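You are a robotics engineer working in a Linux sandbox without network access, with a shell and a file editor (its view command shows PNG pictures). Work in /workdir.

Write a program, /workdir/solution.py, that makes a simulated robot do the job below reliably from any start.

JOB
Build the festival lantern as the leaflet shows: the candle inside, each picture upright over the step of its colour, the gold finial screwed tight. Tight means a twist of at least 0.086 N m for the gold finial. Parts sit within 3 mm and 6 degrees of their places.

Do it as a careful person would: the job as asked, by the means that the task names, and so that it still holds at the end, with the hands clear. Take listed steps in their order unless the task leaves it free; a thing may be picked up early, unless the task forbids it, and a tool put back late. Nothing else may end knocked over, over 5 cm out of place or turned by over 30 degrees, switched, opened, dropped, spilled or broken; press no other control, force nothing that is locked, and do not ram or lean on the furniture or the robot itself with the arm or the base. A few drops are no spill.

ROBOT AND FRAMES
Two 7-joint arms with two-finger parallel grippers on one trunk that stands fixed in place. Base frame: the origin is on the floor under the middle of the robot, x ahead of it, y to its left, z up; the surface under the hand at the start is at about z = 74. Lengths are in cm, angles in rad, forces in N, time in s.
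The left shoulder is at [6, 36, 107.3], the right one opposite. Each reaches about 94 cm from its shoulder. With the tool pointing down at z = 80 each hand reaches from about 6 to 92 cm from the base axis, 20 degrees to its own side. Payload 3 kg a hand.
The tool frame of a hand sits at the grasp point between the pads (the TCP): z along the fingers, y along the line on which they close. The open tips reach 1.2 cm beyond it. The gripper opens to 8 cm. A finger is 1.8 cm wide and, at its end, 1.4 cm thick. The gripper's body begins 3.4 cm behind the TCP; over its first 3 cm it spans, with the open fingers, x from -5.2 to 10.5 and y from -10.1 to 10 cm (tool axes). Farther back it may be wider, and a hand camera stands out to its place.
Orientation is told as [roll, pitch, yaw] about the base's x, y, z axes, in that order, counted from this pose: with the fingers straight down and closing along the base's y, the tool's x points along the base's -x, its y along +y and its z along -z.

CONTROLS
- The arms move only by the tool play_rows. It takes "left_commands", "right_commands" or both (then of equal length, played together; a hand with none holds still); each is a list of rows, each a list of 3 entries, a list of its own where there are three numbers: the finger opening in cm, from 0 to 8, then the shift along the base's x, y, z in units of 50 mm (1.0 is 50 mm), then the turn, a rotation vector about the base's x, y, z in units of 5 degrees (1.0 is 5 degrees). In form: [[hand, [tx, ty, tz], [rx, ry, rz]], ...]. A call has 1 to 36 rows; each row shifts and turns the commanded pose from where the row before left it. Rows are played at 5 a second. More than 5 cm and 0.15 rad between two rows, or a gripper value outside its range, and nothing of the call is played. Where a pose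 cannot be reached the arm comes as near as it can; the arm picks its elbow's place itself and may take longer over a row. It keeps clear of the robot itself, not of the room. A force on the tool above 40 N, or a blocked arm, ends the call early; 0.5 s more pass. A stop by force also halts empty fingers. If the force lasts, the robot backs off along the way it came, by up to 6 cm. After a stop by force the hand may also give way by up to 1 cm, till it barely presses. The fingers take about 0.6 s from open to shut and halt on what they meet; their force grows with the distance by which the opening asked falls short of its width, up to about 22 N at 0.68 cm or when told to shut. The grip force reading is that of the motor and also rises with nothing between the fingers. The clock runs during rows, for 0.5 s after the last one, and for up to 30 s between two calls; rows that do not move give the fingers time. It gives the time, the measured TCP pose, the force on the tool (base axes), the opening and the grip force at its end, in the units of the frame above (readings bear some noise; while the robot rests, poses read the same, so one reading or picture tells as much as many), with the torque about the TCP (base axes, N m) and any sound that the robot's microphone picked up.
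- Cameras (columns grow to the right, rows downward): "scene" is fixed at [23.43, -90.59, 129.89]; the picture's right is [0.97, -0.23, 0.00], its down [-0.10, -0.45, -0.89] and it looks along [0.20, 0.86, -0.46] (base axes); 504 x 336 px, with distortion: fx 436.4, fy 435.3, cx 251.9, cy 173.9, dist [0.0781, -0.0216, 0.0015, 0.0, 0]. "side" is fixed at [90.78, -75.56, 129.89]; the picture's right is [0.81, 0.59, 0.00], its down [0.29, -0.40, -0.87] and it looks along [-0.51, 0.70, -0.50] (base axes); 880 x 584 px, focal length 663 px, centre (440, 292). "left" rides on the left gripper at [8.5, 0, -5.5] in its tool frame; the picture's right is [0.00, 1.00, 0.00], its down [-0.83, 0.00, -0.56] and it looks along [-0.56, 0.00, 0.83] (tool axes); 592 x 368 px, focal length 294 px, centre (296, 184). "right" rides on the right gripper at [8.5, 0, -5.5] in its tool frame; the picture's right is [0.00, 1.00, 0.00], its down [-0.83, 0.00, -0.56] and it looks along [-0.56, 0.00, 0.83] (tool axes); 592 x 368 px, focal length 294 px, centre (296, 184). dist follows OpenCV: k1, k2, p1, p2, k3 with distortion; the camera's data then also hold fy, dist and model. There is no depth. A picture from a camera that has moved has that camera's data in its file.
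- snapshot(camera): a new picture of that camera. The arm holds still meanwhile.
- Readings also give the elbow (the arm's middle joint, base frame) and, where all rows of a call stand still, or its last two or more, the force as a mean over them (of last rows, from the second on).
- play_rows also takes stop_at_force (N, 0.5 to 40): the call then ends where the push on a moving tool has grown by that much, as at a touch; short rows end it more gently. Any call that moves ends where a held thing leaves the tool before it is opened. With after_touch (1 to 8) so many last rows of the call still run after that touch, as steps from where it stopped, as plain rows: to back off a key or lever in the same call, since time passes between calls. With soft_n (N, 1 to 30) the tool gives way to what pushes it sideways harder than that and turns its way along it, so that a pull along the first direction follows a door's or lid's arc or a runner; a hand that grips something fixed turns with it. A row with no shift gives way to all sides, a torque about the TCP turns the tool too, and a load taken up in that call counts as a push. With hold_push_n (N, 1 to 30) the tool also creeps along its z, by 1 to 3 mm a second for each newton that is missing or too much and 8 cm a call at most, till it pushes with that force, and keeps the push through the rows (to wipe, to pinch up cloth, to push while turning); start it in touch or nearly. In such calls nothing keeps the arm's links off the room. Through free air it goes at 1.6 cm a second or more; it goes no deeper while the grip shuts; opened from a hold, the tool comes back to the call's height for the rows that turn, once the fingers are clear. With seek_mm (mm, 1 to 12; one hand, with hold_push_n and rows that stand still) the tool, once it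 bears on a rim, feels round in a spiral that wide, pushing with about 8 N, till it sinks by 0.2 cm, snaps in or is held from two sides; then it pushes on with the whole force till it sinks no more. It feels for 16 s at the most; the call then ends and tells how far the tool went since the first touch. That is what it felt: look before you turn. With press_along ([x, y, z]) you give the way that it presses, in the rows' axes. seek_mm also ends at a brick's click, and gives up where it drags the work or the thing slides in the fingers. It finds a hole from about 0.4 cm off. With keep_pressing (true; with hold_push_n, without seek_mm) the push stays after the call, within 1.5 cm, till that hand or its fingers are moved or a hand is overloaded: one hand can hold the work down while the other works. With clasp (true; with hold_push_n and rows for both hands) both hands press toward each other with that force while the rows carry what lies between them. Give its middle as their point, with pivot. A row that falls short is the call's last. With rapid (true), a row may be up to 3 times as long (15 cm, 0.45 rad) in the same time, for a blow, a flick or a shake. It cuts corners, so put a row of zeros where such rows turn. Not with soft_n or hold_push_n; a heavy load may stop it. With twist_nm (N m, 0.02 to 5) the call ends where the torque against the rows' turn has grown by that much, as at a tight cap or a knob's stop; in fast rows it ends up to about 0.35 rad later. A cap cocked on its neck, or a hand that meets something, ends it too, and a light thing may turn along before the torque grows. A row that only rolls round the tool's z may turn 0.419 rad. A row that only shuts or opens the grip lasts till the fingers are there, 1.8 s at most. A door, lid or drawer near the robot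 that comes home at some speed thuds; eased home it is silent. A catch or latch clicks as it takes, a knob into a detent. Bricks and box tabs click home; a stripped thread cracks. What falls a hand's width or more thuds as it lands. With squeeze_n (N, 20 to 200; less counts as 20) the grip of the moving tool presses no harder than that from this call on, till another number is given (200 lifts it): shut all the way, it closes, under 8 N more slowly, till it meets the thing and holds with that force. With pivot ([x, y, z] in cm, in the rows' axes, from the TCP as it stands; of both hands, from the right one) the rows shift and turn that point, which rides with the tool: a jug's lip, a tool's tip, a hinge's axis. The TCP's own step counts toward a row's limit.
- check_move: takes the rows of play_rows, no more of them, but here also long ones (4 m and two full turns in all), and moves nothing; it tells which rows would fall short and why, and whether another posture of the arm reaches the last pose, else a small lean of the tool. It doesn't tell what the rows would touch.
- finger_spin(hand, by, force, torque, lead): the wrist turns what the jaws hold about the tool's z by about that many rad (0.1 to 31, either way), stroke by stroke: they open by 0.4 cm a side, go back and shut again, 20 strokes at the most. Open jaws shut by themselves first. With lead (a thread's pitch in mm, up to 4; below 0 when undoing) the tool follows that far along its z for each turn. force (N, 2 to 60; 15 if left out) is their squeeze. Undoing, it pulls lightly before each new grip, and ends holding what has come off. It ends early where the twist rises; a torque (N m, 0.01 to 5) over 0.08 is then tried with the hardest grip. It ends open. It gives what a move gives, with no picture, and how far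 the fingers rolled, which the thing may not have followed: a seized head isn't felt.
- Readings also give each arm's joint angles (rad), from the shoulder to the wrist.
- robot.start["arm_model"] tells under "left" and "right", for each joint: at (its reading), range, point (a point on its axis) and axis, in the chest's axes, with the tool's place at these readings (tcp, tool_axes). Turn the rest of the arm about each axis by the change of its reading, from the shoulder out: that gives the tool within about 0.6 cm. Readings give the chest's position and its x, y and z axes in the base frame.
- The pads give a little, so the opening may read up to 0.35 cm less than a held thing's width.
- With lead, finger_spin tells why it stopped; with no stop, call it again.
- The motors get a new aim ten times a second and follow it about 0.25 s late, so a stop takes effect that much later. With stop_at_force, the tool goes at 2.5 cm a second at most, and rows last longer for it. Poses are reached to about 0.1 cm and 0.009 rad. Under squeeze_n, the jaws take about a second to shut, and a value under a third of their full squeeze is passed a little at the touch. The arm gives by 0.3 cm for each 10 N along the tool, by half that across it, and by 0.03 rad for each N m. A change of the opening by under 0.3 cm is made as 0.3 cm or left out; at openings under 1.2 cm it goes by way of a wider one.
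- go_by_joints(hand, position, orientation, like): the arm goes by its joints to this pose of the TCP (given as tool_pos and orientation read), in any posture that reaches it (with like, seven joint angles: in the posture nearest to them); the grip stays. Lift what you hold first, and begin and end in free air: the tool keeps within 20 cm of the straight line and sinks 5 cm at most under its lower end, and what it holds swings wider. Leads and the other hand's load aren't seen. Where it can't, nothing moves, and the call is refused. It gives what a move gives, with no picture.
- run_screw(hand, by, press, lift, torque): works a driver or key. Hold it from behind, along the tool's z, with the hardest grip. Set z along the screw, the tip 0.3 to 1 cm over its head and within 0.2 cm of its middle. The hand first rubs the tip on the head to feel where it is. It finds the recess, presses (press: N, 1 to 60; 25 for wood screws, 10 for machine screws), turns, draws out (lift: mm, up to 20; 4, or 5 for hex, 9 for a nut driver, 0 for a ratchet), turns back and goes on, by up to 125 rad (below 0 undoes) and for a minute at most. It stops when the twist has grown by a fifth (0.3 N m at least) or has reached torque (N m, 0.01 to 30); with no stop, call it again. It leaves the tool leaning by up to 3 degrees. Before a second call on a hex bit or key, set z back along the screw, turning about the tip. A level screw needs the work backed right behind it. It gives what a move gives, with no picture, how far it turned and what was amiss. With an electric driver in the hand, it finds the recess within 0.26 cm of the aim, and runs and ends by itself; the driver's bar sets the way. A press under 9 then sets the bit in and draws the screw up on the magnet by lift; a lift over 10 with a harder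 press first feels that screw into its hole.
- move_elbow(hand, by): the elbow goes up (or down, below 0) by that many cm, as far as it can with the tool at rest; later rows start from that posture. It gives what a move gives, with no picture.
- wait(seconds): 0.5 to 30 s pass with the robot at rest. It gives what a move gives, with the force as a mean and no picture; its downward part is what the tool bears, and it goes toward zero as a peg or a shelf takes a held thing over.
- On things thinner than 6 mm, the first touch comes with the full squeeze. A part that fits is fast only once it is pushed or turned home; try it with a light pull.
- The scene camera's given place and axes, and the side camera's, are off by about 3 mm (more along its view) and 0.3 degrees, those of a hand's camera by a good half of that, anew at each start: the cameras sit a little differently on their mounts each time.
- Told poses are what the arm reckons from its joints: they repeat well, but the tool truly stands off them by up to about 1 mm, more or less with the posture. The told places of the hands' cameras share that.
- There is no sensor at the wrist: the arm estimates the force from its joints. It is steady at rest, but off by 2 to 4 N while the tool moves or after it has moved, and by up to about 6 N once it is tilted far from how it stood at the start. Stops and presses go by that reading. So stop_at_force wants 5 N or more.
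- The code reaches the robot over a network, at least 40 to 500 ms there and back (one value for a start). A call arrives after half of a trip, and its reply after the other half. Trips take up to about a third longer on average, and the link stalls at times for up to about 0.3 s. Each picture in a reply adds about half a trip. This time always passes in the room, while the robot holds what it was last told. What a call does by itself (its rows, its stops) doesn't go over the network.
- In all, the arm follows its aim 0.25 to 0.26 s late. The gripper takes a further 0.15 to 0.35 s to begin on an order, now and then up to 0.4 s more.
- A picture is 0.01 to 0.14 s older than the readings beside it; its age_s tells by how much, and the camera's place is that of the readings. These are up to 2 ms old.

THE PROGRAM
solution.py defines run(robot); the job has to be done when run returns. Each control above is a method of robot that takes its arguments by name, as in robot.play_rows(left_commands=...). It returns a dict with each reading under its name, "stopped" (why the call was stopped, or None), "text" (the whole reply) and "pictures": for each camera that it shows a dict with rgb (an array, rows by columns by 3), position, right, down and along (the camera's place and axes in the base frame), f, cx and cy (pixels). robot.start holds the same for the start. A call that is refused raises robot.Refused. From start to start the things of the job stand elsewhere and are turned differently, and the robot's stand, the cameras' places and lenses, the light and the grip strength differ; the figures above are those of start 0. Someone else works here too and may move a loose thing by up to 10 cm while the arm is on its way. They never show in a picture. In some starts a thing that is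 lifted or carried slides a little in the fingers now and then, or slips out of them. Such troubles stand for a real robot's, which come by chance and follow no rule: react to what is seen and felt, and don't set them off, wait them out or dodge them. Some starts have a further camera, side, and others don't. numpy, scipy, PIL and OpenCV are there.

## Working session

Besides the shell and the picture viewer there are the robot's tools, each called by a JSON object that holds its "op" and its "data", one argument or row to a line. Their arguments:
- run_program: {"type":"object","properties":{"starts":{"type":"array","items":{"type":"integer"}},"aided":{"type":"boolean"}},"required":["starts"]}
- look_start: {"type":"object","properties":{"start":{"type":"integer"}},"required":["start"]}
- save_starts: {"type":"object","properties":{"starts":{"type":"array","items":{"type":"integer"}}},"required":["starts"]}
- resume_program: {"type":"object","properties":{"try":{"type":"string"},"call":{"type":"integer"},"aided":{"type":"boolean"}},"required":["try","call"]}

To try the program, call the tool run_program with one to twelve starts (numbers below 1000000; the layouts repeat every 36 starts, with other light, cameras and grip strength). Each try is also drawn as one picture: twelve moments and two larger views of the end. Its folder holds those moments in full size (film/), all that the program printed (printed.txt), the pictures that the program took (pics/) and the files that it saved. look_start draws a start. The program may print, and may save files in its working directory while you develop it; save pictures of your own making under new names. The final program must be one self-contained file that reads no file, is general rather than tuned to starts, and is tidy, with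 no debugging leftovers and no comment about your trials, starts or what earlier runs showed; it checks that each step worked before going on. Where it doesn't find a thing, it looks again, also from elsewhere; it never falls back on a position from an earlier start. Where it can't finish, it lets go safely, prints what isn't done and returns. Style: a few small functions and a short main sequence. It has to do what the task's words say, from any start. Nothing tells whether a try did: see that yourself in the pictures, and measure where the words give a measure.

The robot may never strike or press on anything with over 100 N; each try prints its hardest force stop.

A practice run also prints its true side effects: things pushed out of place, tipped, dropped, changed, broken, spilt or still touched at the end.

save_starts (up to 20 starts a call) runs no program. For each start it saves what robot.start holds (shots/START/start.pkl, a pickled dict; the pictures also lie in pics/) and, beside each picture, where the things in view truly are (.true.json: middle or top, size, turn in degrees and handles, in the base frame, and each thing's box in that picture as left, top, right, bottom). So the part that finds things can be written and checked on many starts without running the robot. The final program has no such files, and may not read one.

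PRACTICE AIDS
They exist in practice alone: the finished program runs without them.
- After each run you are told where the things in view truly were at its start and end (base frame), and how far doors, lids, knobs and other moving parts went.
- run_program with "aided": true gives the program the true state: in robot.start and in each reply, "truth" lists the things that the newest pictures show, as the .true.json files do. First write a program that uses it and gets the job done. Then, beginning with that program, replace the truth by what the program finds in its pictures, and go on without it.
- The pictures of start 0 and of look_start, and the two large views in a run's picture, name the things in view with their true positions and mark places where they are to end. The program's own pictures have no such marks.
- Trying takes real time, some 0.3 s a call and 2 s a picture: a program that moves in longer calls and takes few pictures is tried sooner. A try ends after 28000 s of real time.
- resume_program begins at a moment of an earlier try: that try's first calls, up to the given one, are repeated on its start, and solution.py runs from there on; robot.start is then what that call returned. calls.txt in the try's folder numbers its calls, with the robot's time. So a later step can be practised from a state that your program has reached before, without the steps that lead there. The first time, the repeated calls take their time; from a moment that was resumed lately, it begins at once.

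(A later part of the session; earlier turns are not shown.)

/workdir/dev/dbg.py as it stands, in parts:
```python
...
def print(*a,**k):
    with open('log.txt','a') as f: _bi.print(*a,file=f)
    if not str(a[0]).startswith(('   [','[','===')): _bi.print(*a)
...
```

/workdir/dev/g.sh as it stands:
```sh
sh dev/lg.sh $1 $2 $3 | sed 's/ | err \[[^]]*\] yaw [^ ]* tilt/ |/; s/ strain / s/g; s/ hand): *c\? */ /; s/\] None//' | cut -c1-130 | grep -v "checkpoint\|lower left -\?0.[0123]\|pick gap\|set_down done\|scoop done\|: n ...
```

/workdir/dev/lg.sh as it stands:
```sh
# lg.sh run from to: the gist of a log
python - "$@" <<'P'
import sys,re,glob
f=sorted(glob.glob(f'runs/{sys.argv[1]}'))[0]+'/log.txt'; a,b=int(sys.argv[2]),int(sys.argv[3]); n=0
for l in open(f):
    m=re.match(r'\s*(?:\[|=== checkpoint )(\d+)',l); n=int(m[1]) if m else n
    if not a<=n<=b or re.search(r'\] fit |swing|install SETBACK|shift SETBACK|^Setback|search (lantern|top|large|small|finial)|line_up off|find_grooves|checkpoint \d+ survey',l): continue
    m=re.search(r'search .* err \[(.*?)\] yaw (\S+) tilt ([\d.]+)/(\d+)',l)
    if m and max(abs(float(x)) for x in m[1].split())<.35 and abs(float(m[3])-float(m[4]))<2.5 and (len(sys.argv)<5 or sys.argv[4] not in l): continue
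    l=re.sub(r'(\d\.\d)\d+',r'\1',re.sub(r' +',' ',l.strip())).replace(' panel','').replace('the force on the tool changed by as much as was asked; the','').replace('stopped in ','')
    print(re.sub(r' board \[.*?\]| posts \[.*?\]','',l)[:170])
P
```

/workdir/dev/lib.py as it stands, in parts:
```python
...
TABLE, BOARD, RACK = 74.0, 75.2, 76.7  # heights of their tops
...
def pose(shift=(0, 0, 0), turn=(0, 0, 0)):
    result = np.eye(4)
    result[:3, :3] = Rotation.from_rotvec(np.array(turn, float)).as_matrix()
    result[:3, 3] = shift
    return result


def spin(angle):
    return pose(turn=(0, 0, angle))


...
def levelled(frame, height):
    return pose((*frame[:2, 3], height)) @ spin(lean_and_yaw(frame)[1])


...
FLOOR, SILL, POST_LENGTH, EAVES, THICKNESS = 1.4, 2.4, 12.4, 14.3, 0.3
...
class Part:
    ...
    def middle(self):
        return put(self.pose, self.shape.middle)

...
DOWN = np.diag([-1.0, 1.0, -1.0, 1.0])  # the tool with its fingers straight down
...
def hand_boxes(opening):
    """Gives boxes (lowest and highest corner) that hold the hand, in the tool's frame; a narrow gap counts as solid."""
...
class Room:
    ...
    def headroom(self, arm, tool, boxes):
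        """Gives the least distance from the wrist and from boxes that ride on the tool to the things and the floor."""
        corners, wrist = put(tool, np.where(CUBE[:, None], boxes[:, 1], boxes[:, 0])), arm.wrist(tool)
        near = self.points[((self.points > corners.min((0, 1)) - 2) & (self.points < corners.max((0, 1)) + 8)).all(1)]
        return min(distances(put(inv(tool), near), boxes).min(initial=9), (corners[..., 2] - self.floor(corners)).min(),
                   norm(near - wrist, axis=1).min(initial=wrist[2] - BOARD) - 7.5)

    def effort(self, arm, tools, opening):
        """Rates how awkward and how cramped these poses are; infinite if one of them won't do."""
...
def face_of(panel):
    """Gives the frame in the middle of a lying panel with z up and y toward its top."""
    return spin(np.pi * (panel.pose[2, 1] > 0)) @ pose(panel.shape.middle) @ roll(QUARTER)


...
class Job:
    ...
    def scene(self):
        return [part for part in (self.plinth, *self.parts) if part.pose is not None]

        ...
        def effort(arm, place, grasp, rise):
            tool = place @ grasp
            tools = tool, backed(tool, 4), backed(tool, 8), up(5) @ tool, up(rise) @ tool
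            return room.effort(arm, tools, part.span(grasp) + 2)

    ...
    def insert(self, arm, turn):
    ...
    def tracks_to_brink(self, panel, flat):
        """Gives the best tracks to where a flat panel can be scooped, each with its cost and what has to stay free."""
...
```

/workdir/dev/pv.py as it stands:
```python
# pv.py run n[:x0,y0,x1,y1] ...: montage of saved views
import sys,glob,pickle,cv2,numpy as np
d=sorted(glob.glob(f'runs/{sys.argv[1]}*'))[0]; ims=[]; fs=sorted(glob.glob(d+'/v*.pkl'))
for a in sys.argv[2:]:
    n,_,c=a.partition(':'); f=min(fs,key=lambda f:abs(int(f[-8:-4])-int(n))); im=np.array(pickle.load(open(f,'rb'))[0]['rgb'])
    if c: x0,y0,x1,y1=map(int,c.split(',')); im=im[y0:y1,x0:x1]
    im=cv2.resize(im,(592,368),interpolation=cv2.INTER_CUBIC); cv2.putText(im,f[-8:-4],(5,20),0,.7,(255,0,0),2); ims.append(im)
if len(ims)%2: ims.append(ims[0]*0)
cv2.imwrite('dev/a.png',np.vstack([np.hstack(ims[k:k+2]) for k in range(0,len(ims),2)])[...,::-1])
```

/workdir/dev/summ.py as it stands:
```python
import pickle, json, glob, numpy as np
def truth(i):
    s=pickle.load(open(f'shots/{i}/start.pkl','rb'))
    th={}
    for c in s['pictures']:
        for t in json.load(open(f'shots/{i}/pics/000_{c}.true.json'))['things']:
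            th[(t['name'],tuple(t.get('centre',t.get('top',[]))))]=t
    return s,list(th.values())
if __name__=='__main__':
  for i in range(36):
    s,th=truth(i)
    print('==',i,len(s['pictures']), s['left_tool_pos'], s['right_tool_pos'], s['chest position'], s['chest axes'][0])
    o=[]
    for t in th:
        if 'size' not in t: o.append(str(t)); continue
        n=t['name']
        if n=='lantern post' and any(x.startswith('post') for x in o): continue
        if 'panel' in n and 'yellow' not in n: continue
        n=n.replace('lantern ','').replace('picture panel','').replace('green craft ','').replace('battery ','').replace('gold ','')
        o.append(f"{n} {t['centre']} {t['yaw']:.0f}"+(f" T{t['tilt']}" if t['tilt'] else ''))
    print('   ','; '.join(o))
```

{"op": "run_program", "data": {
  "starts": [58,59,60,61,62,63,64,65,68,69,70,71]
}}

```text
start 58: the program ran to its end; ended at 796 s after 382 calls; force stops 0; side effects: none; picture: runs/069_start58/film.png
truly, at the start (base frame, cm): lantern plinth middle [54.5, 2.1, 76.4], turned 96.0 degrees; battery candle middle [33.5, -6.0, 77.8], turned 93.0 degrees; lantern post middle [37.6, 36.5, 81.4], turned -91.0 degrees; lantern post middle [37.6, 30.5, 81.4], turned -91.0 degrees; lantern post middle [37.5, 24.5, 81.4], turned -91.0 degrees; lantern post middle [37.5, 18.5, 81.4], turned -91.0 degrees; yellow picture panel middle [36.1, -12.0, 80.4], turned -1.0 degrees; blue picture panel middle [36.1, -17.6, 80.4], turned -1.0 degrees; orange picture panel middle [36.0, -23.2, 80.4], turned -1.0 degrees; purple picture panel middle [36.0, -28.8, 80.4], turned -1.0 degrees; top frame middle [51.9, 22.2, 79.3], turned 179.0 degrees; large roof middle [56.4, -24.0, 76.7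], turned -122.0 degrees; small roof middle [57.7, 36.6, 76.6], turned 30.0 degrees; gold finial middle [29.5, 7.1, 76.8], turned -126.0 degrees; lantern leaflet middle [82.5, 26.9, 87.3], turned -81.0 degrees; green craft board middle [46.3, 3.9, 75.3], turned -91.0 degrees
truly, at the end (base frame, cm): lantern plinth middle [54.5, 2.1, 76.4], turned 96.0 degrees; lantern post middle [58.9, 7.7, 82.8], turned -84.0 degrees; lantern post middle [49.0, 6.6, 82.8], turned -84.0 degrees; lantern post middle [60.0, -2.3, 82.8], turned -84.0 degrees; lantern post middle [50.0, -3.4, 82.8], turned -85.0 degrees; yellow picture panel middle [59.5, 2.6, 82.8], turned 96.0 degrees; blue picture panel middle [54.0, 7.1, 82.8], turned 6.0 degrees; orange picture panel middle [49.5, 1.6, 82.8], turned 96.0 degrees; purple picture panel middle [54.9, -2.9, 82.8], turned 6.0 degrees; top frame middle [54.5, 2.1, 92.4], turned -174.0 degrees; large roof middle [54.6, 2.1, 91.1], turned -85.0 degrees; small roof middle [54.6, 2.1, 94.0], turned 6.0 degrees; gold finial middle [54.5, 2.1, 97.0], turned -161.0 degrees
The lantern is built and the finial is tight.
cpu 91

start 59: the program ran to its end; ended at 939 s after 430 calls; force stops 0; side effects: none; picture: runs/069_start59/film.png
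truly, at the start (base frame, cm): lantern plinth middle [58.1, -5.1, 76.4], turned -90.0 degrees; battery candle middle [43.1, -2.0, 77.8], turned 88.0 degrees; lantern post middle [43.2, 27.4, 81.4], turned -90.0 degrees; lantern post middle [43.2, 21.4, 81.4], turned -90.0 degrees; lantern post middle [43.2, 15.4, 81.4], turned -90.0 degrees; lantern post middle [43.2, 9.4, 81.4], turned -90.0 degrees; yellow picture panel middle [42.1, -21.1, 80.4], turned 0.0 degrees; blue picture panel middle [42.1, -26.7, 80.4], turned 0.0 degrees; orange picture panel middle [42.1, -32.3, 80.4], turned 0.0 degrees; purple picture panel middle [42.0, -37.9, 80.4], turned 0.0 degrees; top frame middle [60.7, 12.7, 79.3], turned -90.0 degrees; large roof middle [64.2, -31.0, 76.7], turned 80.0 degrees; small roof middle [57.9, 27.5, 76.6], turned -99.0 degrees; gold finial middle [38.9, -11.7, 76.8], turned -124.0 degrees; lantern leaflet middle [83.0, 21.8, 87.3], turned -88.0 degrees; yellow t-shirt middle [71.6, -56.2, 75.2], its own corners (two of the hem, then the upper outer ends) [[59.1, -49.1, 74.2], [60.4, -48.8, 75.2], [69.2, -57.2, 75.6], [69.7, -58.8, 74.5]], the middle of its top edge [61.8, -63.3, 74.9], 25% lying open
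truly, at the end (base frame, cm): lantern plinth middle [58.1, -5.1, 76.4], turned -90.0 degrees; battery candle middle [58.1, -5.1, 79.5], turned 47.0 degrees; lantern post middle [63.2, -0.1, 82.8], turned -90.0 degrees; lantern post middle [53.1, -0.1, 82.8], turned -91.0 degrees; lantern post middle [63.1, -10.1, 82.8], turned -90.0 degrees; lantern post middle [53.1, -10.1, 82.8], turned -90.0 degrees; yellow picture panel middle [53.0, -5.1, 82.8], turned 90.0 degrees; blue picture panel middle [58.1, -10.1, 82.8], turned 0.0 degrees; orange picture panel middle [63.1, -5.0, 82.8], turned 90.0 degrees; purple picture panel middle [58.2, -0.1, 82.8], turned 0.0 degrees; top frame middle [58.1, -5.1, 92.4], turned -90.0 degrees; large roof middle [58.2, -5.1, 91.1], turned 90.0 degrees; small roof middle [58.2, -5.1, 94.0], turned -90.0 degrees; gold finial middle [58.1, -5.1, 97.0], turned -137.0 degrees
Setback: the post left the fingers.
The lantern is built and the finial is tight.
cpu 112

start 60: the program ran to its end; ended at 1118 s after 377 calls; force stops 0; side effects: none; picture: runs/069_start60/film.png
truly, at the start (base frame, cm): lantern plinth middle [61.9, -3.4, 76.4], turned -10.0 degrees; battery candle middle [33.1, 24.5, 77.1], turned -80.0 degrees; lantern post middle [43.5, 31.3, 81.4], turned -90.0 degrees; lantern post middle [43.5, 25.3, 81.4], turned -90.0 degrees; lantern post middle [43.5, 19.3, 81.4], turned -90.0 degrees; lantern post middle [43.5, 13.3, 81.4], turned -90.0 degrees; yellow picture panel middle [42.5, -17.2, 80.4], turned 0.0 degrees; blue picture panel middle [42.5, -22.8, 80.4], turned 0.0 degrees; orange picture panel middle [42.5, -28.4, 80.4], turned 0.0 degrees; purple picture panel middle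 [42.5, -34.0, 80.4], turned 0.0 degrees; top frame middle [61.0, 16.6, 79.3], turned -90.0 degrees; large roof middle [64.9, -29.2, 76.7], turned -78.0 degrees; small roof middle [61.1, 34.0, 76.6], turned 141.0 degrees; gold finial middle [49.3, 9.9, 76.8], turned -61.0 degrees; lantern leaflet middle [82.9, 30.7, 87.3], turned -87.0 degrees; green craft board middle [52.5, -1.2, 75.3], turned -90.0 degrees
truly, at the end (base frame, cm): lantern plinth middle [61.9, -3.4, 76.4], turned -10.0 degrees; battery candle middle [61.9, -3.4, 79.3], turned 179.0 degrees; lantern post middle [57.9, 2.4, 82.8], turned 170.0 degrees; lantern post middle [67.7, 0.7, 82.8], turned -100.0 degrees; lantern post middle [56.1, -7.4, 82.8], turned -99.0 degrees; lantern post middle [66.0, -9.1, 82.8], turned -100.0 degrees; yellow picture panel middle [42.5, -16.8, 80.4], turned 0.0 degrees; blue picture panel middle [42.5, -22.8, 80.4], turned 0.0 degrees; orange picture panel middle [57.0, -13.1, 76.7], turned -74.0 degrees; purple picture panel middle [57.0, -2.4, 82.8], turned 79.0 degrees; top frame middle [61.0, 16.6, 79.3], turned -90.0 degrees; large roof middle [38.6, 0.9, 76.7], turned 0.0 degrees; small roof middle [61.1, 34.0, 76.6], turned 141.0 degrees; gold finial middle [49.3, 9.9, 76.8], turned -61.0 degrees
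Setback: the post left the fingers.
Setback: the orange panel left the fingers.
Setback: no hand can take the orange panel.
Setback: no hand can take the orange panel.
Setback: no hand can take the orange panel.
Setback: no hand can take the orange panel.
Setback: no hand can take the orange panel.
Setback: no hand can take the orange panel.
Setback: no hand can take the orange panel.
Setback: no hand can take the orange panel.
Setback: no hand can take the orange panel.
Setback: no hand can take the orange panel.
Not done: these parts are not in their places: orange panel, blue panel, yellow panel, top frame, large roof, small roof, finial.
Not done: the finial is not tight.
cpu 424

start 61: the program ran to its end; ended at 994 s after 394 calls; force stops 0; side effects: none; picture: runs/069_start61/film.png
truly, at the start (base frame, cm): lantern plinth middle [68.2, -2.9, 76.4], turned -90.0 degrees; battery candle middle [47.3, -11.9, 77.8], turned 31.0 degrees; lantern post middle [53.5, 29.7, 81.4], turned -90.0 degrees; lantern post middle [53.4, 23.7, 81.4], turned -90.0 degrees; lantern post middle [53.4, 17.7, 81.4], turned -90.0 degrees; lantern post middle [53.3, 11.7, 81.4], turned -90.0 degrees; yellow picture panel middle [52.0, -18.8, 80.4], turned 0.0 degrees; blue picture panel middle [52.0, -24.4, 80.4], turned 0.0 degrees; orange picture panel middle [52.0, -30.0, 80.4], turned 0.0 degrees; purple picture panel middle [51.9, -35.6, 80.4], turned 0.0 degrees; top frame middle [64.6, 18.6, 79.3], turned -99.0 degrees; large roof middle [71.6, -31.5, 76.7], turned -4.0 degrees; small roof middle [68.2, 35.7, 76.3], turned 20.0 degrees; gold finial middle [49.7, -2.9, 76.8], turned 82.0 degrees; green craft board middle [62.2, -2.8, 75.3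], turned -90.0 degrees; yellow t-shirt middle [81.6, -51.1, 75.2], its own corners (two of the hem, then the upper outer ends) [[69.1, -44.0, 74.2], [70.4, -43.7, 75.2], [79.2, -52.2, 75.6], [79.7, -53.7, 74.5]], the middle of its top edge [71.9, -58.3, 74.9], 25% lying open
truly, at the end (base frame, cm): lantern plinth middle [68.2, -2.9, 76.4], turned -90.0 degrees; battery candle middle [68.2, -2.9, 79.3], turned 68.0 degrees; lantern post middle [63.2, 2.1, 82.8], turned -91.0 degrees; lantern post middle [73.2, 2.0, 82.8], turned -2.0 degrees; lantern post middle [63.1, -7.9, 82.8], turned -90.0 degrees; lantern post middle [73.1, -8.0, 82.8], turned -92.0 degrees; yellow picture panel middle [63.1, -2.9, 82.8], turned 89.0 degrees; blue picture panel middle [68.0, -7.9, 82.8], turned -1.0 degrees; orange picture panel middle [73.2, -3.0, 82.8], turned 89.0 degrees; purple picture panel middle [68.1, 2.1, 82.8], turned -1.0 degrees; top frame middle [68.1, -2.9, 92.4], turned -1.0 degrees; large roof middle [68.1, -2.9, 91.1], turned -1.0 degrees; small roof middle [68.1, -2.9, 94.0], turned -1.0 degrees; gold finial middle [68.1, -2.9, 97.0], turned 75.0 degrees
Setback: the candle is not where it was.
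The lantern is built and the finial is tight.
cpu 106

start 62: the program ran to its end; ended at 892 s after 410 calls; force stops 0; side effects: none; picture: runs/069_start62/film.png
truly, at the start (base frame, cm): lantern plinth middle [49.6, -5.5, 76.4], turned 95.0 degrees; battery candle middle [29.3, 13.0, 77.8], turned 43.0 degrees; lantern post middle [36.3, 26.8, 81.4], turned -88.0 degrees; lantern post middle [36.5, 20.8, 81.4], turned -88.0 degrees; lantern post middle [36.7, 14.8, 81.4], turned -88.0 degrees; lantern post middle [37.0, 8.8, 81.4], turned -88.0 degrees; yellow picture panel middle [37.0, -21.7, 80.4], turned 2.0 degrees; blue picture panel middle [37.2, -27.3, 80.4], turned 2.0 degrees; orange picture panel middle [37.4, -32.9, 80.4], turned 2.0 degrees; purple picture panel middle [37.6, -38.5, 80.4], turned 2.0 degrees; top frame middle [54.3, 12.8, 79.3], turned -88.0 degrees; large roof middle [59.7, -31.6, 76.7], turned -148.0 degrees; small roof middle [45.6, 27.7, 76.6], turned 142.0 degrees; gold finial middle [32.3, -14.4, 76.8], turned -66.0 degrees; lantern leaflet middle [84.8, 10.0, 87.3], turned -83.0 degrees; green craft board middle [46.5, -5.3, 75.3], turned -88.0 degrees
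truly, at the end (base frame, cm): lantern plinth middle [49.6, -5.5, 76.4], turned 95.0 degrees; battery candle middle [49.6, -5.6, 79.3], turned -86.0 degrees; lantern post middle [54.2, -0.1, 82.8], turned -86.0 degrees; lantern post middle [44.2, -0.9, 82.8], turned -87.0 degrees; lantern post middle [55.0, -10.1, 82.8], turned -87.0 degrees; lantern post middle [45.0, -10.9, 82.8], turned -85.0 degrees; yellow picture panel middle [54.6, -5.2, 82.8], turned 95.0 degrees; blue picture panel middle [49.1, -0.5, 82.8], turned 5.0 degrees; orange picture panel middle [44.5, -5.9, 82.8], turned 95.0 degrees; purple picture panel middle [49.9, -10.5, 82.8], turned 4.0 degrees; top frame middle [49.6, -5.5, 92.4], turned -86.0 degrees; large roof middle [49.6, -5.5, 91.1], turned -86.0 degrees; small roof middle [49.6, -5.4, 94.0], turned 94.0 degrees; gold finial middle [49.6, -5.5, 97.0], turned -46.0 degrees
Setback: the post left the fingers.
The lantern is built and the finial is tight.
cpu 106

start 63: the program ran to its end; ended at 1216 s after 481 calls; force stops 0; side effects: none; picture: runs/069_start63/film.png
truly, at the start (base frame, cm): lantern plinth middle [56.1, -5.4, 76.4], turned 174.0 degrees; battery candle middle [30.9, -13.3, 77.8], turned 87.0 degrees; lantern post middle [38.5, 31.3, 81.4], turned -90.0 degrees; lantern post middle [38.5, 25.3, 81.4], turned -90.0 degrees; lantern post middle [38.5, 19.3, 81.4], turned -90.0 degrees; lantern post middle [38.5, 13.3, 81.4], turned -90.0 degrees; yellow picture panel middle [37.5, -17.2, 80.4], turned 0.0 degrees; blue picture panel middle [37.5, -22.8, 80.4], turned 0.0 degrees; orange picture panel middle [37.5, -28.4, 80.4], turned 0.0 degrees; purple picture panel middle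 [37.5, -34.0, 80.4], turned 0.0 degrees; top frame middle [51.3, 14.6, 79.3], turned 17.0 degrees; large roof middle [56.6, -25.9, 76.7], turned -109.0 degrees; small roof middle [59.9, 36.9, 76.4], turned -169.0 degrees; gold finial middle [29.1, 8.8, 76.2], turned -61.0 degrees; lantern leaflet middle [82.7, 21.8, 87.3], turned -72.0 degrees; green craft board middle [47.5, -1.2, 75.3], turned -90.0 degrees
truly, at the end (base frame, cm): lantern plinth middle [56.1, -5.4, 76.4], turned 174.0 degrees; battery candle middle [56.1, -5.4, 79.3], turned 112.0 degrees; lantern post middle [51.7, 0.1, 82.8], turned 81.0 degrees; lantern post middle [61.6, -0.9, 82.8], turned -97.0 degrees; lantern post middle [50.6, -9.8, 82.8], turned -96.0 degrees; lantern post middle [60.5, -10.9, 82.8], turned -97.0 degrees; yellow picture panel middle [56.6, -0.4, 82.8], turned -7.0 degrees; blue picture panel middle [51.1, -4.8, 82.8], turned 83.0 degrees; orange picture panel middle [55.4, -10.3, 82.8], turned -7.0 degrees; purple picture panel middle [61.0, -6.1, 82.8], turned 83.0 degrees; top frame middle [56.0, -5.4, 92.4], turned -7.0 degrees; large roof middle [56.0, -5.4, 91.1], turned -97.0 degrees; small roof middle [56.1, -5.4, 94.0], turned 83.0 degrees; gold finial middle [56.0, -5.4, 97.0], turned -165.0 degrees
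Setback: the post left the fingers.
Setback: the post left the fingers.
The lantern is built and the finial is tight.
cpu 163

start 64: the program ran to its end; ended at 785 s after 380 calls; force stops 0; side effects: none; picture: runs/069_start64/film.png
truly, at the start (base frame, cm): lantern plinth middle [47.9, -8.6, 76.4], turned -100.0 degrees; battery candle middle [28.7, -7.3, 77.8], turned -179.0 degrees; lantern post middle [32.0, 24.6, 81.4], turned -89.0 degrees; lantern post middle [32.1, 18.6, 81.4], turned -89.0 degrees; lantern post middle [32.3, 12.6, 81.4], turned -89.0 degrees; lantern post middle [32.4, 6.6, 81.4], turned -89.0 degrees; yellow picture panel middle [32.0, -23.9, 80.4], turned 1.0 degrees; blue picture panel middle [32.2, -29.5, 80.4], turned 1.0 degrees; orange picture panel middle [32.3, -35.1, 80.4], turned 1.0 degrees; purple picture panel middle [32.4, -40.7, 80.4], turned 1.0 degrees; top frame middle [49.8, 10.3, 79.3], turned -89.0 degrees; large roof middle [51.0, -36.2, 76.7], turned -156.0 degrees; small roof middle [44.0, 25.1, 76.6], turned 124.0 degrees; gold finial middle [25.9, 8.5, 76.8], turned -126.0 degrees; lantern leaflet middle [81.0, 11.3, 87.3], turned -85.0 degrees; green craft board middle [41.7, -7.7, 75.3], turned -89.0 degrees
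truly, at the end (base frame, cm): lantern plinth middle [47.9, -8.6, 76.4], turned -101.0 degrees; battery candle middle [47.9, -8.6, 79.3], turned 118.0 degrees; lantern post middle [43.9, -2.7, 82.8], turned 169.0 degrees; lantern post middle [53.7, -4.6, 82.8], turned -102.0 degrees; lantern post middle [42.1, -12.5, 82.8], turned -102.0 degrees; lantern post middle [51.9, -14.4, 82.8], turned -102.0 degrees; yellow picture panel middle [43.0, -7.6, 82.8], turned 78.0 degrees; blue picture panel middle [46.9, -13.5, 82.8], turned 168.0 degrees; orange picture panel middle [52.8, -9.6, 82.8], turned 79.0 degrees; purple picture panel middle [48.9, -3.7, 82.8], turned 168.0 degrees; top frame middle [47.9, -8.6, 92.4], turned -101.0 degrees; large roof middle [47.9, -8.6, 91.1], turned -101.0 degrees; small roof middle [48.0, -8.5, 94.0], turned 78.0 degrees; gold finial middle [47.9, -8.6, 97.0], turned -155.0 degrees
The lantern is built and the finial is tight.
cpu 76

start 65: the program ran to its end; ended at 1159 s after 472 calls; force stops 0; side effects: none; picture: runs/069_start65/film.png
truly, at the start (base frame, cm): lantern plinth middle [47.2, -4.2, 76.4], turned -89.0 degrees; battery candle middle [25.5, 21.3, 77.8], turned 109.0 degrees; lantern post middle [31.5, 28.0, 81.4], turned -89.0 degrees; lantern post middle [31.7, 22.0, 81.4], turned -89.0 degrees; lantern post middle [31.8, 16.0, 81.4], turned -89.0 degrees; lantern post middle [31.9, 10.0, 81.4], turned -89.0 degrees; yellow picture panel middle [31.5, -20.5, 80.4], turned 1.0 degrees; blue picture panel middle [31.6, -26.1, 80.4], turned 1.0 degrees; orange picture panel middle [31.8, -31.7, 80.4], turned 1.0 degrees; purple picture panel middle [31.9, -37.3, 80.4], turned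 1.0 degrees; top frame middle [49.3, 13.7, 79.3], turned -89.0 degrees; large roof middle [48.2, -29.5, 76.7], turned 97.0 degrees; small roof middle [42.3, 29.6, 76.6], turned 13.0 degrees; gold finial middle [27.9, 0.9, 76.8], turned -48.0 degrees; green craft board middle [41.2, -4.3, 75.3], turned -89.0 degrees; lantern leaflet middle [81.7, 13.6, 87.3], turned -81.0 degrees
truly, at the end (base frame, cm): lantern plinth middle [47.2, -4.2, 76.4], turned -89.0 degrees; battery candle middle [47.2, -4.1, 79.3], turned 166.0 degrees; lantern post middle [52.1, 1.0, 82.8], turned -179.0 degrees; lantern post middle [42.1, 0.8, 82.8], turned 180.0 degrees; lantern post middle [52.3, -9.1, 82.8], turned -88.0 degrees; lantern post middle [42.3, -9.2, 82.8], turned -89.0 degrees; yellow picture panel middle [42.2, -4.2, 82.8], turned 92.0 degrees; blue picture panel middle [47.2, -9.2, 82.8], turned 1.0 degrees; orange picture panel middle [52.2, -4.1, 82.8], turned 91.0 degrees; purple picture panel middle [47.0, 0.9, 82.8], turned 2.0 degrees; top frame middle [47.2, -4.2, 92.4], turned -89.0 degrees; large roof middle [47.2, -4.2, 91.1], turned 91.0 degrees; small roof middle [47.2, -4.1, 94.0], turned 1.0 degrees; gold finial middle [47.2, -4.2, 97.0], turned -89.0 degrees
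Setback: the fingers do not get round the purple panel.
Setback: the top frame left the fingers.
Setback: the finial left the fingers.
The lantern is built and the finial is tight.
cpu 173

start 68: the program ran to its end; ended at 863 s after 393 calls; force stops 0; side effects: none; picture: runs/069_start68/film.png
truly, at the start (base frame, cm): lantern plinth middle [47.6, -0.5, 76.4], turned -91.0 degrees; battery candle middle [31.4, 23.8, 77.8], turned 90.0 degrees; lantern post middle [38.8, 35.0, 81.4], turned -92.0 degrees; lantern post middle [38.7, 29.0, 81.4], turned -92.0 degrees; lantern post middle [38.5, 23.0, 81.4], turned -92.0 degrees; lantern post middle [38.3, 17.0, 81.4], turned -92.0 degrees; yellow picture panel middle [36.5, -13.5, 80.4], turned -2.0 degrees; blue picture panel middle [36.4, -19.1, 80.4], turned -2.0 degrees; orange picture panel middle [36.2, -24.7, 80.4], turned -2.0 degrees; purple picture panel middle [36.1, -30.3, 80.4], turned -2.0 degrees; top frame middle [55.9, 19.8, 79.3], turned -92.0 degrees; large roof middle [52.4, -24.1, 76.7], turned 13.0 degrees; small roof middle [47.4, 40.4, 76.4], turned -31.0 degrees; gold finial middle [31.7, 4.2, 76.8], turned 49.0 degrees; lantern leaflet middle [78.7, 36.0, 87.3], turned -97.0 degrees; green craft board middle [47.0, 2.2, 75.3], turned -92.0 degrees
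truly, at the end (base frame, cm): lantern plinth middle [47.6, -0.5, 76.4], turned -91.0 degrees; battery candle middle [47.6, -0.5, 79.3], turned 150.0 degrees; lantern post middle [42.7, 4.6, 82.8], turned 178.0 degrees; lantern post middle [52.7, 4.4, 82.8], turned -90.0 degrees; lantern post middle [42.5, -5.5, 82.8], turned -91.0 degrees; lantern post middle [52.5, -5.6, 82.8], turned -93.0 degrees; yellow picture panel middle [42.6, -0.3, 82.8], turned 88.0 degrees; blue picture panel middle [47.5, -5.5, 82.8], turned -1.0 degrees; orange picture panel middle [52.6, -0.6, 82.8], turned 88.0 degrees; purple picture panel middle [47.8, 4.5, 82.8], turned -2.0 degrees; top frame middle [47.6, -0.4, 92.4], turned -91.0 degrees; large roof middle [47.6, -0.5, 91.1], turned -1.0 degrees; small roof middle [47.6, -0.4, 94.0], turned -91.0 degrees; gold finial middle [47.6, -0.4, 97.0], turned -56.0 degrees
Setback: the fingers do not get round the large roof.
The lantern is built and the finial is tight.
cpu 118

start 69: the program ran to its end; ended at 816 s after 412 calls; force stops 0; side effects: none; picture: runs/069_start69/film.png
truly, at the start (base frame, cm): lantern plinth middle [48.6, -7.3, 76.4], turned -91.0 degrees; battery candle middle [29.3, -6.8, 77.8], turned 78.0 degrees; lantern post middle [34.1, 25.4, 81.4], turned -91.0 degrees; lantern post middle [34.0, 19.4, 81.4], turned -91.0 degrees; lantern post middle [33.9, 13.4, 81.4], turned -91.0 degrees; lantern post middle [33.8, 7.4, 81.4], turned -91.0 degrees; yellow picture panel middle [32.4, -23.1, 80.4], turned -1.0 degrees; blue picture panel middle [32.3, -28.7, 80.4], turned -1.0 degrees; orange picture panel middle [32.2, -34.2, 80.4], turned -1.0 degrees; purple picture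 panel middle [32.1, -39.8, 80.4], turned -1.0 degrees; top frame middle [49.5, 9.4, 79.3], turned -97.0 degrees; large roof middle [52.3, -37.2, 76.7], turned 24.0 degrees; small roof middle [42.3, 30.8, 76.4], turned 9.0 degrees; gold finial middle [23.7, -30.0, 76.2], turned -50.0 degrees; lantern leaflet middle [72.4, 13.3, 87.3], turned -92.0 degrees; yellow t-shirt middle [61.6, -56.1, 75.2], its own corners (two of the hem, then the upper outer ends) [[49.1, -49.0, 74.2], [50.4, -48.7, 75.2], [59.2, -57.2, 75.6], [59.7, -58.8, 74.5]], the middle of its top edge [51.9, -63.3, 74.9], 25% lying open
truly, at the end (base frame, cm): lantern plinth middle [48.6, -7.3, 76.4], turned -91.0 degrees; battery candle middle [48.6, -7.3, 79.3], turned 49.0 degrees; lantern post middle [43.7, -2.2, 82.8], turned 180.0 degrees; lantern post middle [53.8, -2.4, 82.8], turned -91.0 degrees; lantern post middle [43.5, -12.2, 82.8], turned -91.0 degrees; lantern post middle [53.6, -12.4, 82.8], turned -91.0 degrees; yellow picture panel middle [43.6, -7.1, 82.8], turned 89.0 degrees; blue picture panel middle [48.5, -12.3, 82.8], turned -1.0 degrees; orange picture panel middle [53.7, -7.4, 82.8], turned 89.0 degrees; purple picture panel middle [48.8, -2.3, 82.8], turned -1.0 degrees; top frame middle [48.6, -7.3, 92.4], turned -91.0 degrees; large roof middle [48.6, -7.3, 91.1], turned 89.0 degrees; small roof middle [48.6, -7.3, 94.0], turned 0.0 degrees; gold finial middle [48.6, -7.3, 97.0], turned 30.0 degrees
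The lantern is built and the finial is tight.
cpu 89

start 70: the program ran to its end; ended at 770 s after 375 calls; force stops 0; side effects: none; picture: runs/069_start70/film.png
truly, at the start (base frame, cm): lantern plinth middle [53.7, -4.4, 76.4], turned -91.0 degrees; lantern post middle [39.0, 28.3, 81.4], turned -91.0 degrees; lantern post middle [39.0, 22.3, 81.4], turned -91.0 degrees; lantern post middle [38.9, 16.3, 81.4], turned -91.0 degrees; lantern post middle [38.8, 10.3, 81.4], turned -91.0 degrees; yellow picture panel middle [37.5, -20.2, 80.4], turned -1.0 degrees; blue picture panel middle [37.4, -25.8, 80.4], turned -1.0 degrees; orange picture panel middle [37.4, -31.4, 80.4], turned -1.0 degrees; purple picture panel middle [37.3, -37.0, 80.4], turned -1.0 degrees; top frame middle [56.4, 13.4, 79.3], turned -91.0 degrees; large roof middle [52.2, -35.8, 76.7], turned -98.0 degrees; small roof middle [50.8, 30.8, 76.6], turned 57.0 degrees; gold finial middle [48.4, -20.5, 76.8], turned -162.0 degrees; green craft board middle [47.7, -4.3, 75.3], turned -91.0 degrees; lantern leaflet middle [82.0, 11.1, 87.3], turned -76.0 degrees
truly, at the end (base frame, cm): lantern plinth middle [53.7, -4.4, 76.4], turned -91.0 degrees; lantern post middle [48.8, 0.7, 82.8], turned -92.0 degrees; lantern post middle [58.7, 0.6, 82.8], turned -92.0 degrees; lantern post middle [48.6, -9.3, 82.8], turned -92.0 degrees; lantern post middle [58.6, -9.4, 82.8], turned -92.0 degrees; yellow picture panel middle [48.7, -4.2, 82.8], turned 88.0 degrees; blue picture panel middle [53.5, -9.4, 82.8], turned -2.0 degrees; orange picture panel middle [58.7, -4.5, 82.8], turned 89.0 degrees; purple picture panel middle [53.8, 0.6, 82.8], turned -1.0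 degrees; top frame middle [53.7, -4.4, 92.4], turned -91.0 degrees; large roof middle [53.7, -4.4, 91.1], turned -91.0 degrees; small roof middle [53.7, -4.3, 94.0], turned -1.0 degrees; gold finial middle [53.7, -4.4, 97.0], turned -179.0 degrees
The lantern is built and the finial is tight.
cpu 77

start 71: the program ran to its end; ended at 803 s after 391 calls; force stops 0; side effects: none; picture: runs/069_start71/film.png
truly, at the start (base frame, cm): lantern plinth middle [49.4, -3.2, 76.4], turned 80.0 degrees; battery candle middle [43.1, 9.5, 77.8], turned -171.0 degrees; lantern post middle [38.5, 31.3, 81.4], turned -90.0 degrees; lantern post middle [38.5, 25.3, 81.4], turned -90.0 degrees; lantern post middle [38.5, 19.3, 81.4], turned -90.0 degrees; lantern post middle [38.5, 13.3, 81.4], turned -90.0 degrees; yellow picture panel middle [37.5, -17.2, 80.4], turned 0.0 degrees; blue picture panel middle [37.5, -22.8, 80.4], turned 0.0 degrees; orange picture panel middle [37.5, -28.4, 80.4], turned 0.0 degrees; purple picture panel middle [37.5, -34.0, 80.4], turned 0.0 degrees; top frame middle [56.0, 16.6, 79.3], turned -90.0 degrees; large roof middle [55.8, -28.3, 76.7], turned -163.0 degrees; small roof middle [51.1, 30.6, 76.6], turned -107.0 degrees; gold finial middle [31.3, 14.3, 76.8], turned -82.0 degrees; green craft board middle [47.5, -1.2, 75.3], turned -90.0 degrees; lantern leaflet middle [80.9, 20.9, 87.3], turned -75.0 degrees
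truly, at the end (base frame, cm): lantern plinth middle [49.4, -3.2, 76.4], turned 80.0 degrees; battery candle middle [49.4, -3.2, 79.3], turned -167.0 degrees; lantern post middle [45.3, 2.6, 82.8], turned -100.0 degrees; lantern post middle [55.3, 0.8, 82.8], turned -101.0 degrees; lantern post middle [43.6, -7.2, 82.8], turned -101.0 degrees; lantern post middle [53.4, -9.0, 82.8], turned -100.0 degrees; yellow picture panel middle [54.3, -4.2, 82.8], turned 79.0 degrees; blue picture panel middle [50.2, 1.7, 82.8], turned 170.0 degrees; orange picture panel middle [44.4, -2.4, 82.8], turned 80.0 degrees; purple picture panel middle [48.4, -8.2, 82.8], turned -10.0 degrees; top frame middle [49.4, -3.2, 92.4], turned -101.0 degrees; large roof middle [49.4, -3.2, 91.1], turned -101.0 degrees; small roof middle [49.4, -3.2, 94.0], turned 169.0 degrees; gold finial middle [49.4, -3.2, 97.0], turned -104.0 degrees
The lantern is built and the finial is tight.
cpu 84
```

```bash
cd /workdir; sh dev/g.sh 069_start60 150 300 | head -50; ls runs/069_start60/ck*
```

```text
[169] inspect purple at [ 42.4 -33.9 80.5] tilt 0 slope 90
[170] plan purple: right take [ 42.5 -34. 83.9] lean 0 yaw 0 s0.1 give [56.9 -2.4 86.7] lean 0 yaw 81 s0.0
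[197] plan orange: right take [ 42.5 -28.5 83.8] lean 1 yaw -0 s0.2 give [62.7 1.6 86.7] lean 0 yaw -11 s1.2
[211] STOP row 14 (right the held thing left the tool; the commanded pose is now th [([-0.1, -0.5, 0.1], [51.4, -13.5, 101.2])
[211] line_up SETBACK the orange left the fingers
[225] inspect orange at [ 56.9 -13.0 76.8] tilt 86 slope 14
[226] plan large roof: right take [ 64.8 -29.2 78.3] lean 0 yaw 12 s0.0 give [38.5 0.8 78.3] lean 0 yaw 90 s0.0
[245] clear_lane to [ -0.5 -33.0 0. ]
[245] drag True to [ 4.5 -11.7 1.6]
[249] inspect orange at [ 56.9 -13.1 76.9] tilt 86 slope 14
[249] drag False to [ 4.5 -11.8 1.7]
[249] make_room False
[263] inspect orange at [ 56.9 -13.0 76.7] tilt 86 slope 14
[263] drag False to [ 4.5 -11.8 1.5]
[263] make_room False
[277] inspect orange at [ 56.9 -13.0 76.7 ] tilt 86 slope 14
[277] drag False to [ 4.5 -11.8 1.5 ]
[277] make_room False
[291] inspect orange at [ 56.9 -13.0 76.8] tilt 86 slope 14
[291] drag False to [ 4.5 -11.8 1.6]
[291] make_room False
runs/069_start60/ck0014.pkl
runs/069_start60/ck0043.pkl
runs/069_start60/ck0068.pkl
runs/069_start60/ck0093.pkl
runs/069_start60/ck0113.pkl
runs/069_start60/ck0141.pkl
runs/069_start60/ck0164.pkl
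runs/069_start60/ck0196.pkl
runs/069_start60/ck0221.pkl
runs/069_start60/ck0245.pkl
runs/069_start60/ck0259.pkl
runs/069_start60/ck0273.pkl
runs/069_start60/ck0287.pkl
runs/069_start60/ck0301.pkl
runs/069_start60/ck0316.pkl
runs/069_start60/ck0330.pkl
runs/069_start60/ck0344.pkl
runs/069_start60/ck0358.pkl
runs/069_start60/ck0372.pkl
```

View /workdir/runs/069_start60/film.png

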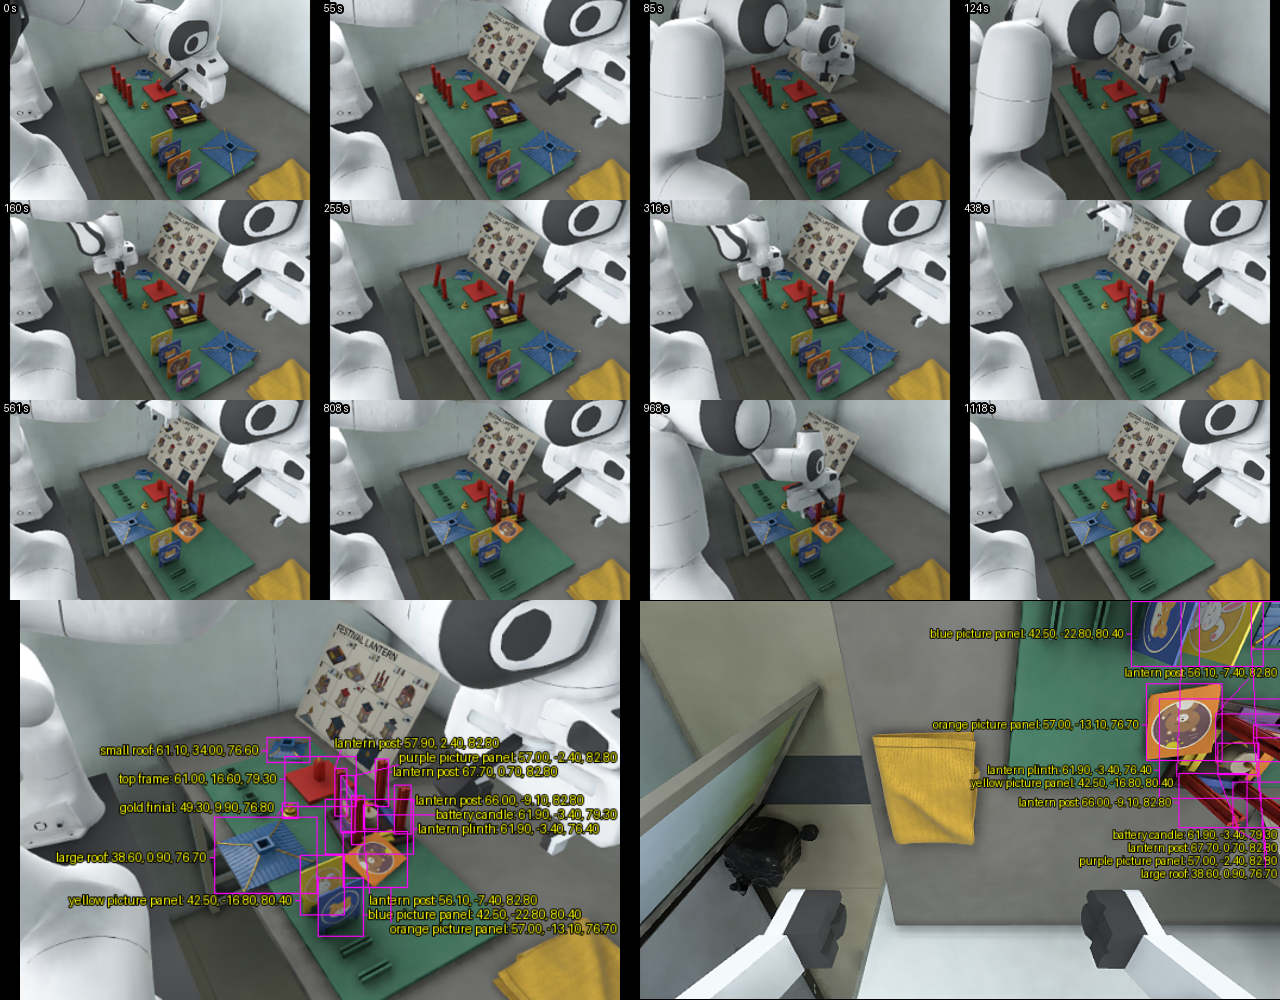

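```bash
cd /workdir && ls dev; cat lib.sh; python dev/pv.py 069_start60 247 249; cat dev/ed.py
```

```text
a.png
b.png
base.py
c.png
cams.py
corners.npy
dbg.py
dims.py
dims2.py
dims3.py
drops.py
e1.py
e2.py
ed.py
fake.py
fixL0.pkl
fixR0.pkl
g.sh
h1.py
h10.py
h2.py
h3.py
h3_0.pkl
h3_1.pkl
h4.py
h5.py
h6.py
h6_libnew.pkl
h6_libold.pkl
h7.py
h8.py
h9.py
hd.py
hd2.py
held.pkl
held.py
inhand.py
landed.py
lg.sh
lib.py
libnew.py
libold.py
lo.py
m.py
m_scene0.png
m_scene1.png
m_scene2.png
m_side0.png
m_side1.png
m_side2.png
mc.py
mont.py
mp.py
off.py
pancrop.py
plans.py
pv.py
resurvey.py
sh.py
simu.py
sitst.py
summ.py
t1.py
t2.py
t3.py
t4.py
t5.py
t6.py
t7.py
t_a.py
t_b.py
t_c.py
t_dr.py
t_drop.py
t_f.py
t_h.py
t_p.py
t_r3.py
t_r4.py
t_res.py
t_run.py
t_s.py
t_survey.py
t_tmp.py
tops.pkl
tops.py
tops0.pkl
tops1.pkl
tops2.py
tv.py
vis.py
x.py
xp.py
y.py
z.py
cat src/[1-4]*.py > dev/lib.py
def sub(f,a,b):
    f={'g':'src/1_geometry.py','v':'src/2_vision.py','a':'src/3_arm.py','j':'src/4_job.py','d':'dev/dbg.py'}.get(f,f)
    s=open(f).read(); assert s.count(a)==1,(s.count(a),a); open(f,'w').write(s.replace(a,b))
def func(f,name,new):
    import re
    f={'g':'src/1_geometry.py','v':'src/2_vision.py','a':'src/3_arm.py','j':'src/4_job.py','d':'dev/dbg.py'}.get(f,f)
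    L=open(f).read().split('\n'); i=[k for k,l in enumerate(L) if re.match(rf'\s*def {name}\(',l)]; assert len(i)==1,(name,i); i=i[0]
    ind=len(L[i])-len(L[i].lstrip()); j=i+1
    while j<len(L) and (not L[j].strip() or len(L[j])-len(L[j].lstrip())>ind): j+=1
    while not L[j-1].strip(): j-=1
    L[i:j]=new.strip('\n').split('\n') if new.strip() else []
    open(f,'w').write('\n'.join(L))
```

View /workdir/dev/a.png

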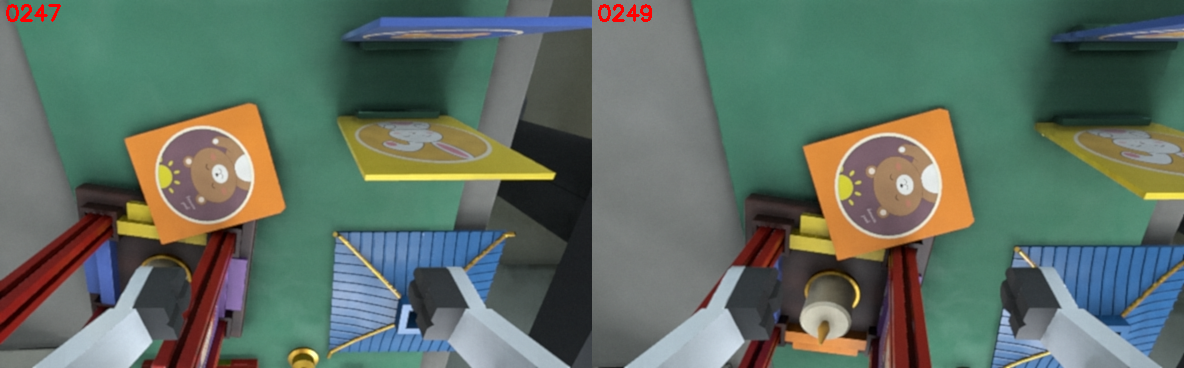

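```bash
cd /workdir && cat dev/off.py; cat > dev/h11.py <<'E'
import sys,glob,pickle,time
sys.path.insert(0,'dev')
import numpy as np
np.set_printoptions(precision=2,suppress=True,linewidth=200)
from lib import *
class R:
    start=pickle.load(open('shots/0/start.pkl','rb'))
    class Refused(Exception): pass
def load(run,n):
    d=sorted(glob.glob(f'runs/{run}*'))[0]; c=pickle.load(open(f'{d}/ck{n:04d}.pkl','rb'))
    job=Job(R); job.board.pose=c['board']; job.wall=c['wall']; job.leaflet.pose=c['leaflet']
    for p,(a,b,st) in zip([job.plinth]+job.parts,c['poses']): p.pose,p.seated,p.home=a,b,st
    return job
if __name__=='__main__':
    job=load('069_start60',259); panel=job.parts[6]
    for p in job.scene(): print(p.name,p.middle(),p.seated)
    face = levelled(panel.pose @ face_of(panel), BOARD + THICKNESS / 2)
    flat, room = face @ inv(face_of(panel)), job.room(panel)
    tracks=job.tracks_to_brink(panel,flat)
    for c,t,l in tracks: print(round(c,1),t[0],t[len(t)//2],t[-1],len(t))
    for x,y,k in product((-2.8,0,2.8),(-3.6,0,3.6),range(12)):
        hold=face @ pose((x, y, 1.6)) @ spin(k * np.pi / 6) @ DOWN
        r=[(round(room.effort(a,[hold],0),1),round(room.headroom(a,hold,hand_boxes(0)),2)) for a in job.arms]
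        if max(q[1] for q in r)>-0.01 and max(q[1] for q in r)>0.05: print(x,y,k,hold[:3,3],r)
E
python dev/h11.py
```

```text
import sys,glob,json,time,pickle; sys.path[:0]=['.','dev']
from lib import *
import lib as S
from summ import truth
np.set_printoptions(precision=2,suppress=True,linewidth=170)
def pic(f):
    p=json.load(open(f[:-4]+'.json')); p['rgb']=cv2.imread(f)[:,:,::-1]; return p
def overlay(view,parts,scene,scale=2,creases=True):
    im=cv2.resize(np.uint8(view.image[:,:,::-1]*(0.6+0.4*view.clear[...,None])),None,fx=scale,fy=scale,interpolation=cv2.INTER_CUBIC)
    for p in parts:
        e=nearest_edges(view,p,scene,(not creases,0,2))
        if not len(e[0]): continue
        r=abs(misses([view],[e],p.pose)); uv=view.project(put(p.pose,e[0]))
        for (u,v),x in zip((uv+.5)*scale,r): cv2.circle(im,(int(u),int(v)),1,(0,255,0) if x<.4 else (255,0,255),-1)
    return im
def nearest_truth(p,th):
    key={'top frame':'frame'}.get(p.name,p.name).replace(' panel',' picture')
    c=[t for t in th if key in t['name']]
    return min(c,key=lambda t:norm(np.array(t['centre'])-p.middle())) if c else None
plinth [61.79 -3.35 76.41] False
candle [61.78 -3.42 79.24] True
post [65.91 -8.95 82.7 ] True
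post [67.62  0.69 82.79] True
post [57.72  2.55 82.8 ] True
post [56.03 -7.4  82.84] True
purple panel [56.94 -2.4  82.89] True
orange panel [ 56.91 -13.05  76.76] False
blue panel [ 42.42 -22.75  80.33] False
yellow panel [ 42.42 -16.54  80.43] False
top frame [60.81 16.63 79.34] False
large roof [38.45  0.92 76.72] False
small roof [60.93 34.03 76.51] False
finial [49.15  9.97 76.8 ] False
20.7 [0. 0. 0.] [ -2.55 -11.7    0.  ] [ -5.09 -23.41   0.  ] 17
20.7 [0. 0. 0.] [ -1.55 -11.71   0.  ] [ -3.09 -23.42   0.  ] 17
21.7 [0. 0. 0.] [ -0.19 -12.64   0.  ] [ -3.09 -23.42   0.  ] 19
21.7 [0. 0. 0.] [ -2.91 -10.77   0.  ] [ -3.09 -23.42   0.  ] 19
22.2 [0. 0. 0.] [ -0.34 -14.04   0.  ] [ -5.09 -23.41   0.  ] 20
32.4 [0. 0. 0.] [  0.86 -14.14   0.  ] [ 10.3  -18.86   0.  ] 20
32.9 [0. 0. 0.] [  0.84 -12.41   0.  ] [ 10.31 -16.86   0.  ] 19
33.0 [0. 0. 0.] [  0.92 -11.89   0.  ] [ 10.32 -14.86   0.  ] 17
33.9 [0. 0. 0.] [  1.03 -11.57   0.  ] [ 10.33 -12.86   0.  ] 16
35.1 [0. 0. 0.] [ 1.03 -9.77  0.  ] [ 10.35 -10.86   0.  ] 15
54.5 [0. 0. 0.] [ 5.15 -9.43  0.  ] [ 10.3  -18.86   0.  ] 17
61.1 [0. 0. 0.] [ 5.16 -8.43  0.  ] [ 10.31 -16.86   0.  ] 15
2.8 0 6 [ 57.64 -15.75  76.95] [(inf, np.float64(0.1)), (inf, np.float64(0.1))]
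```

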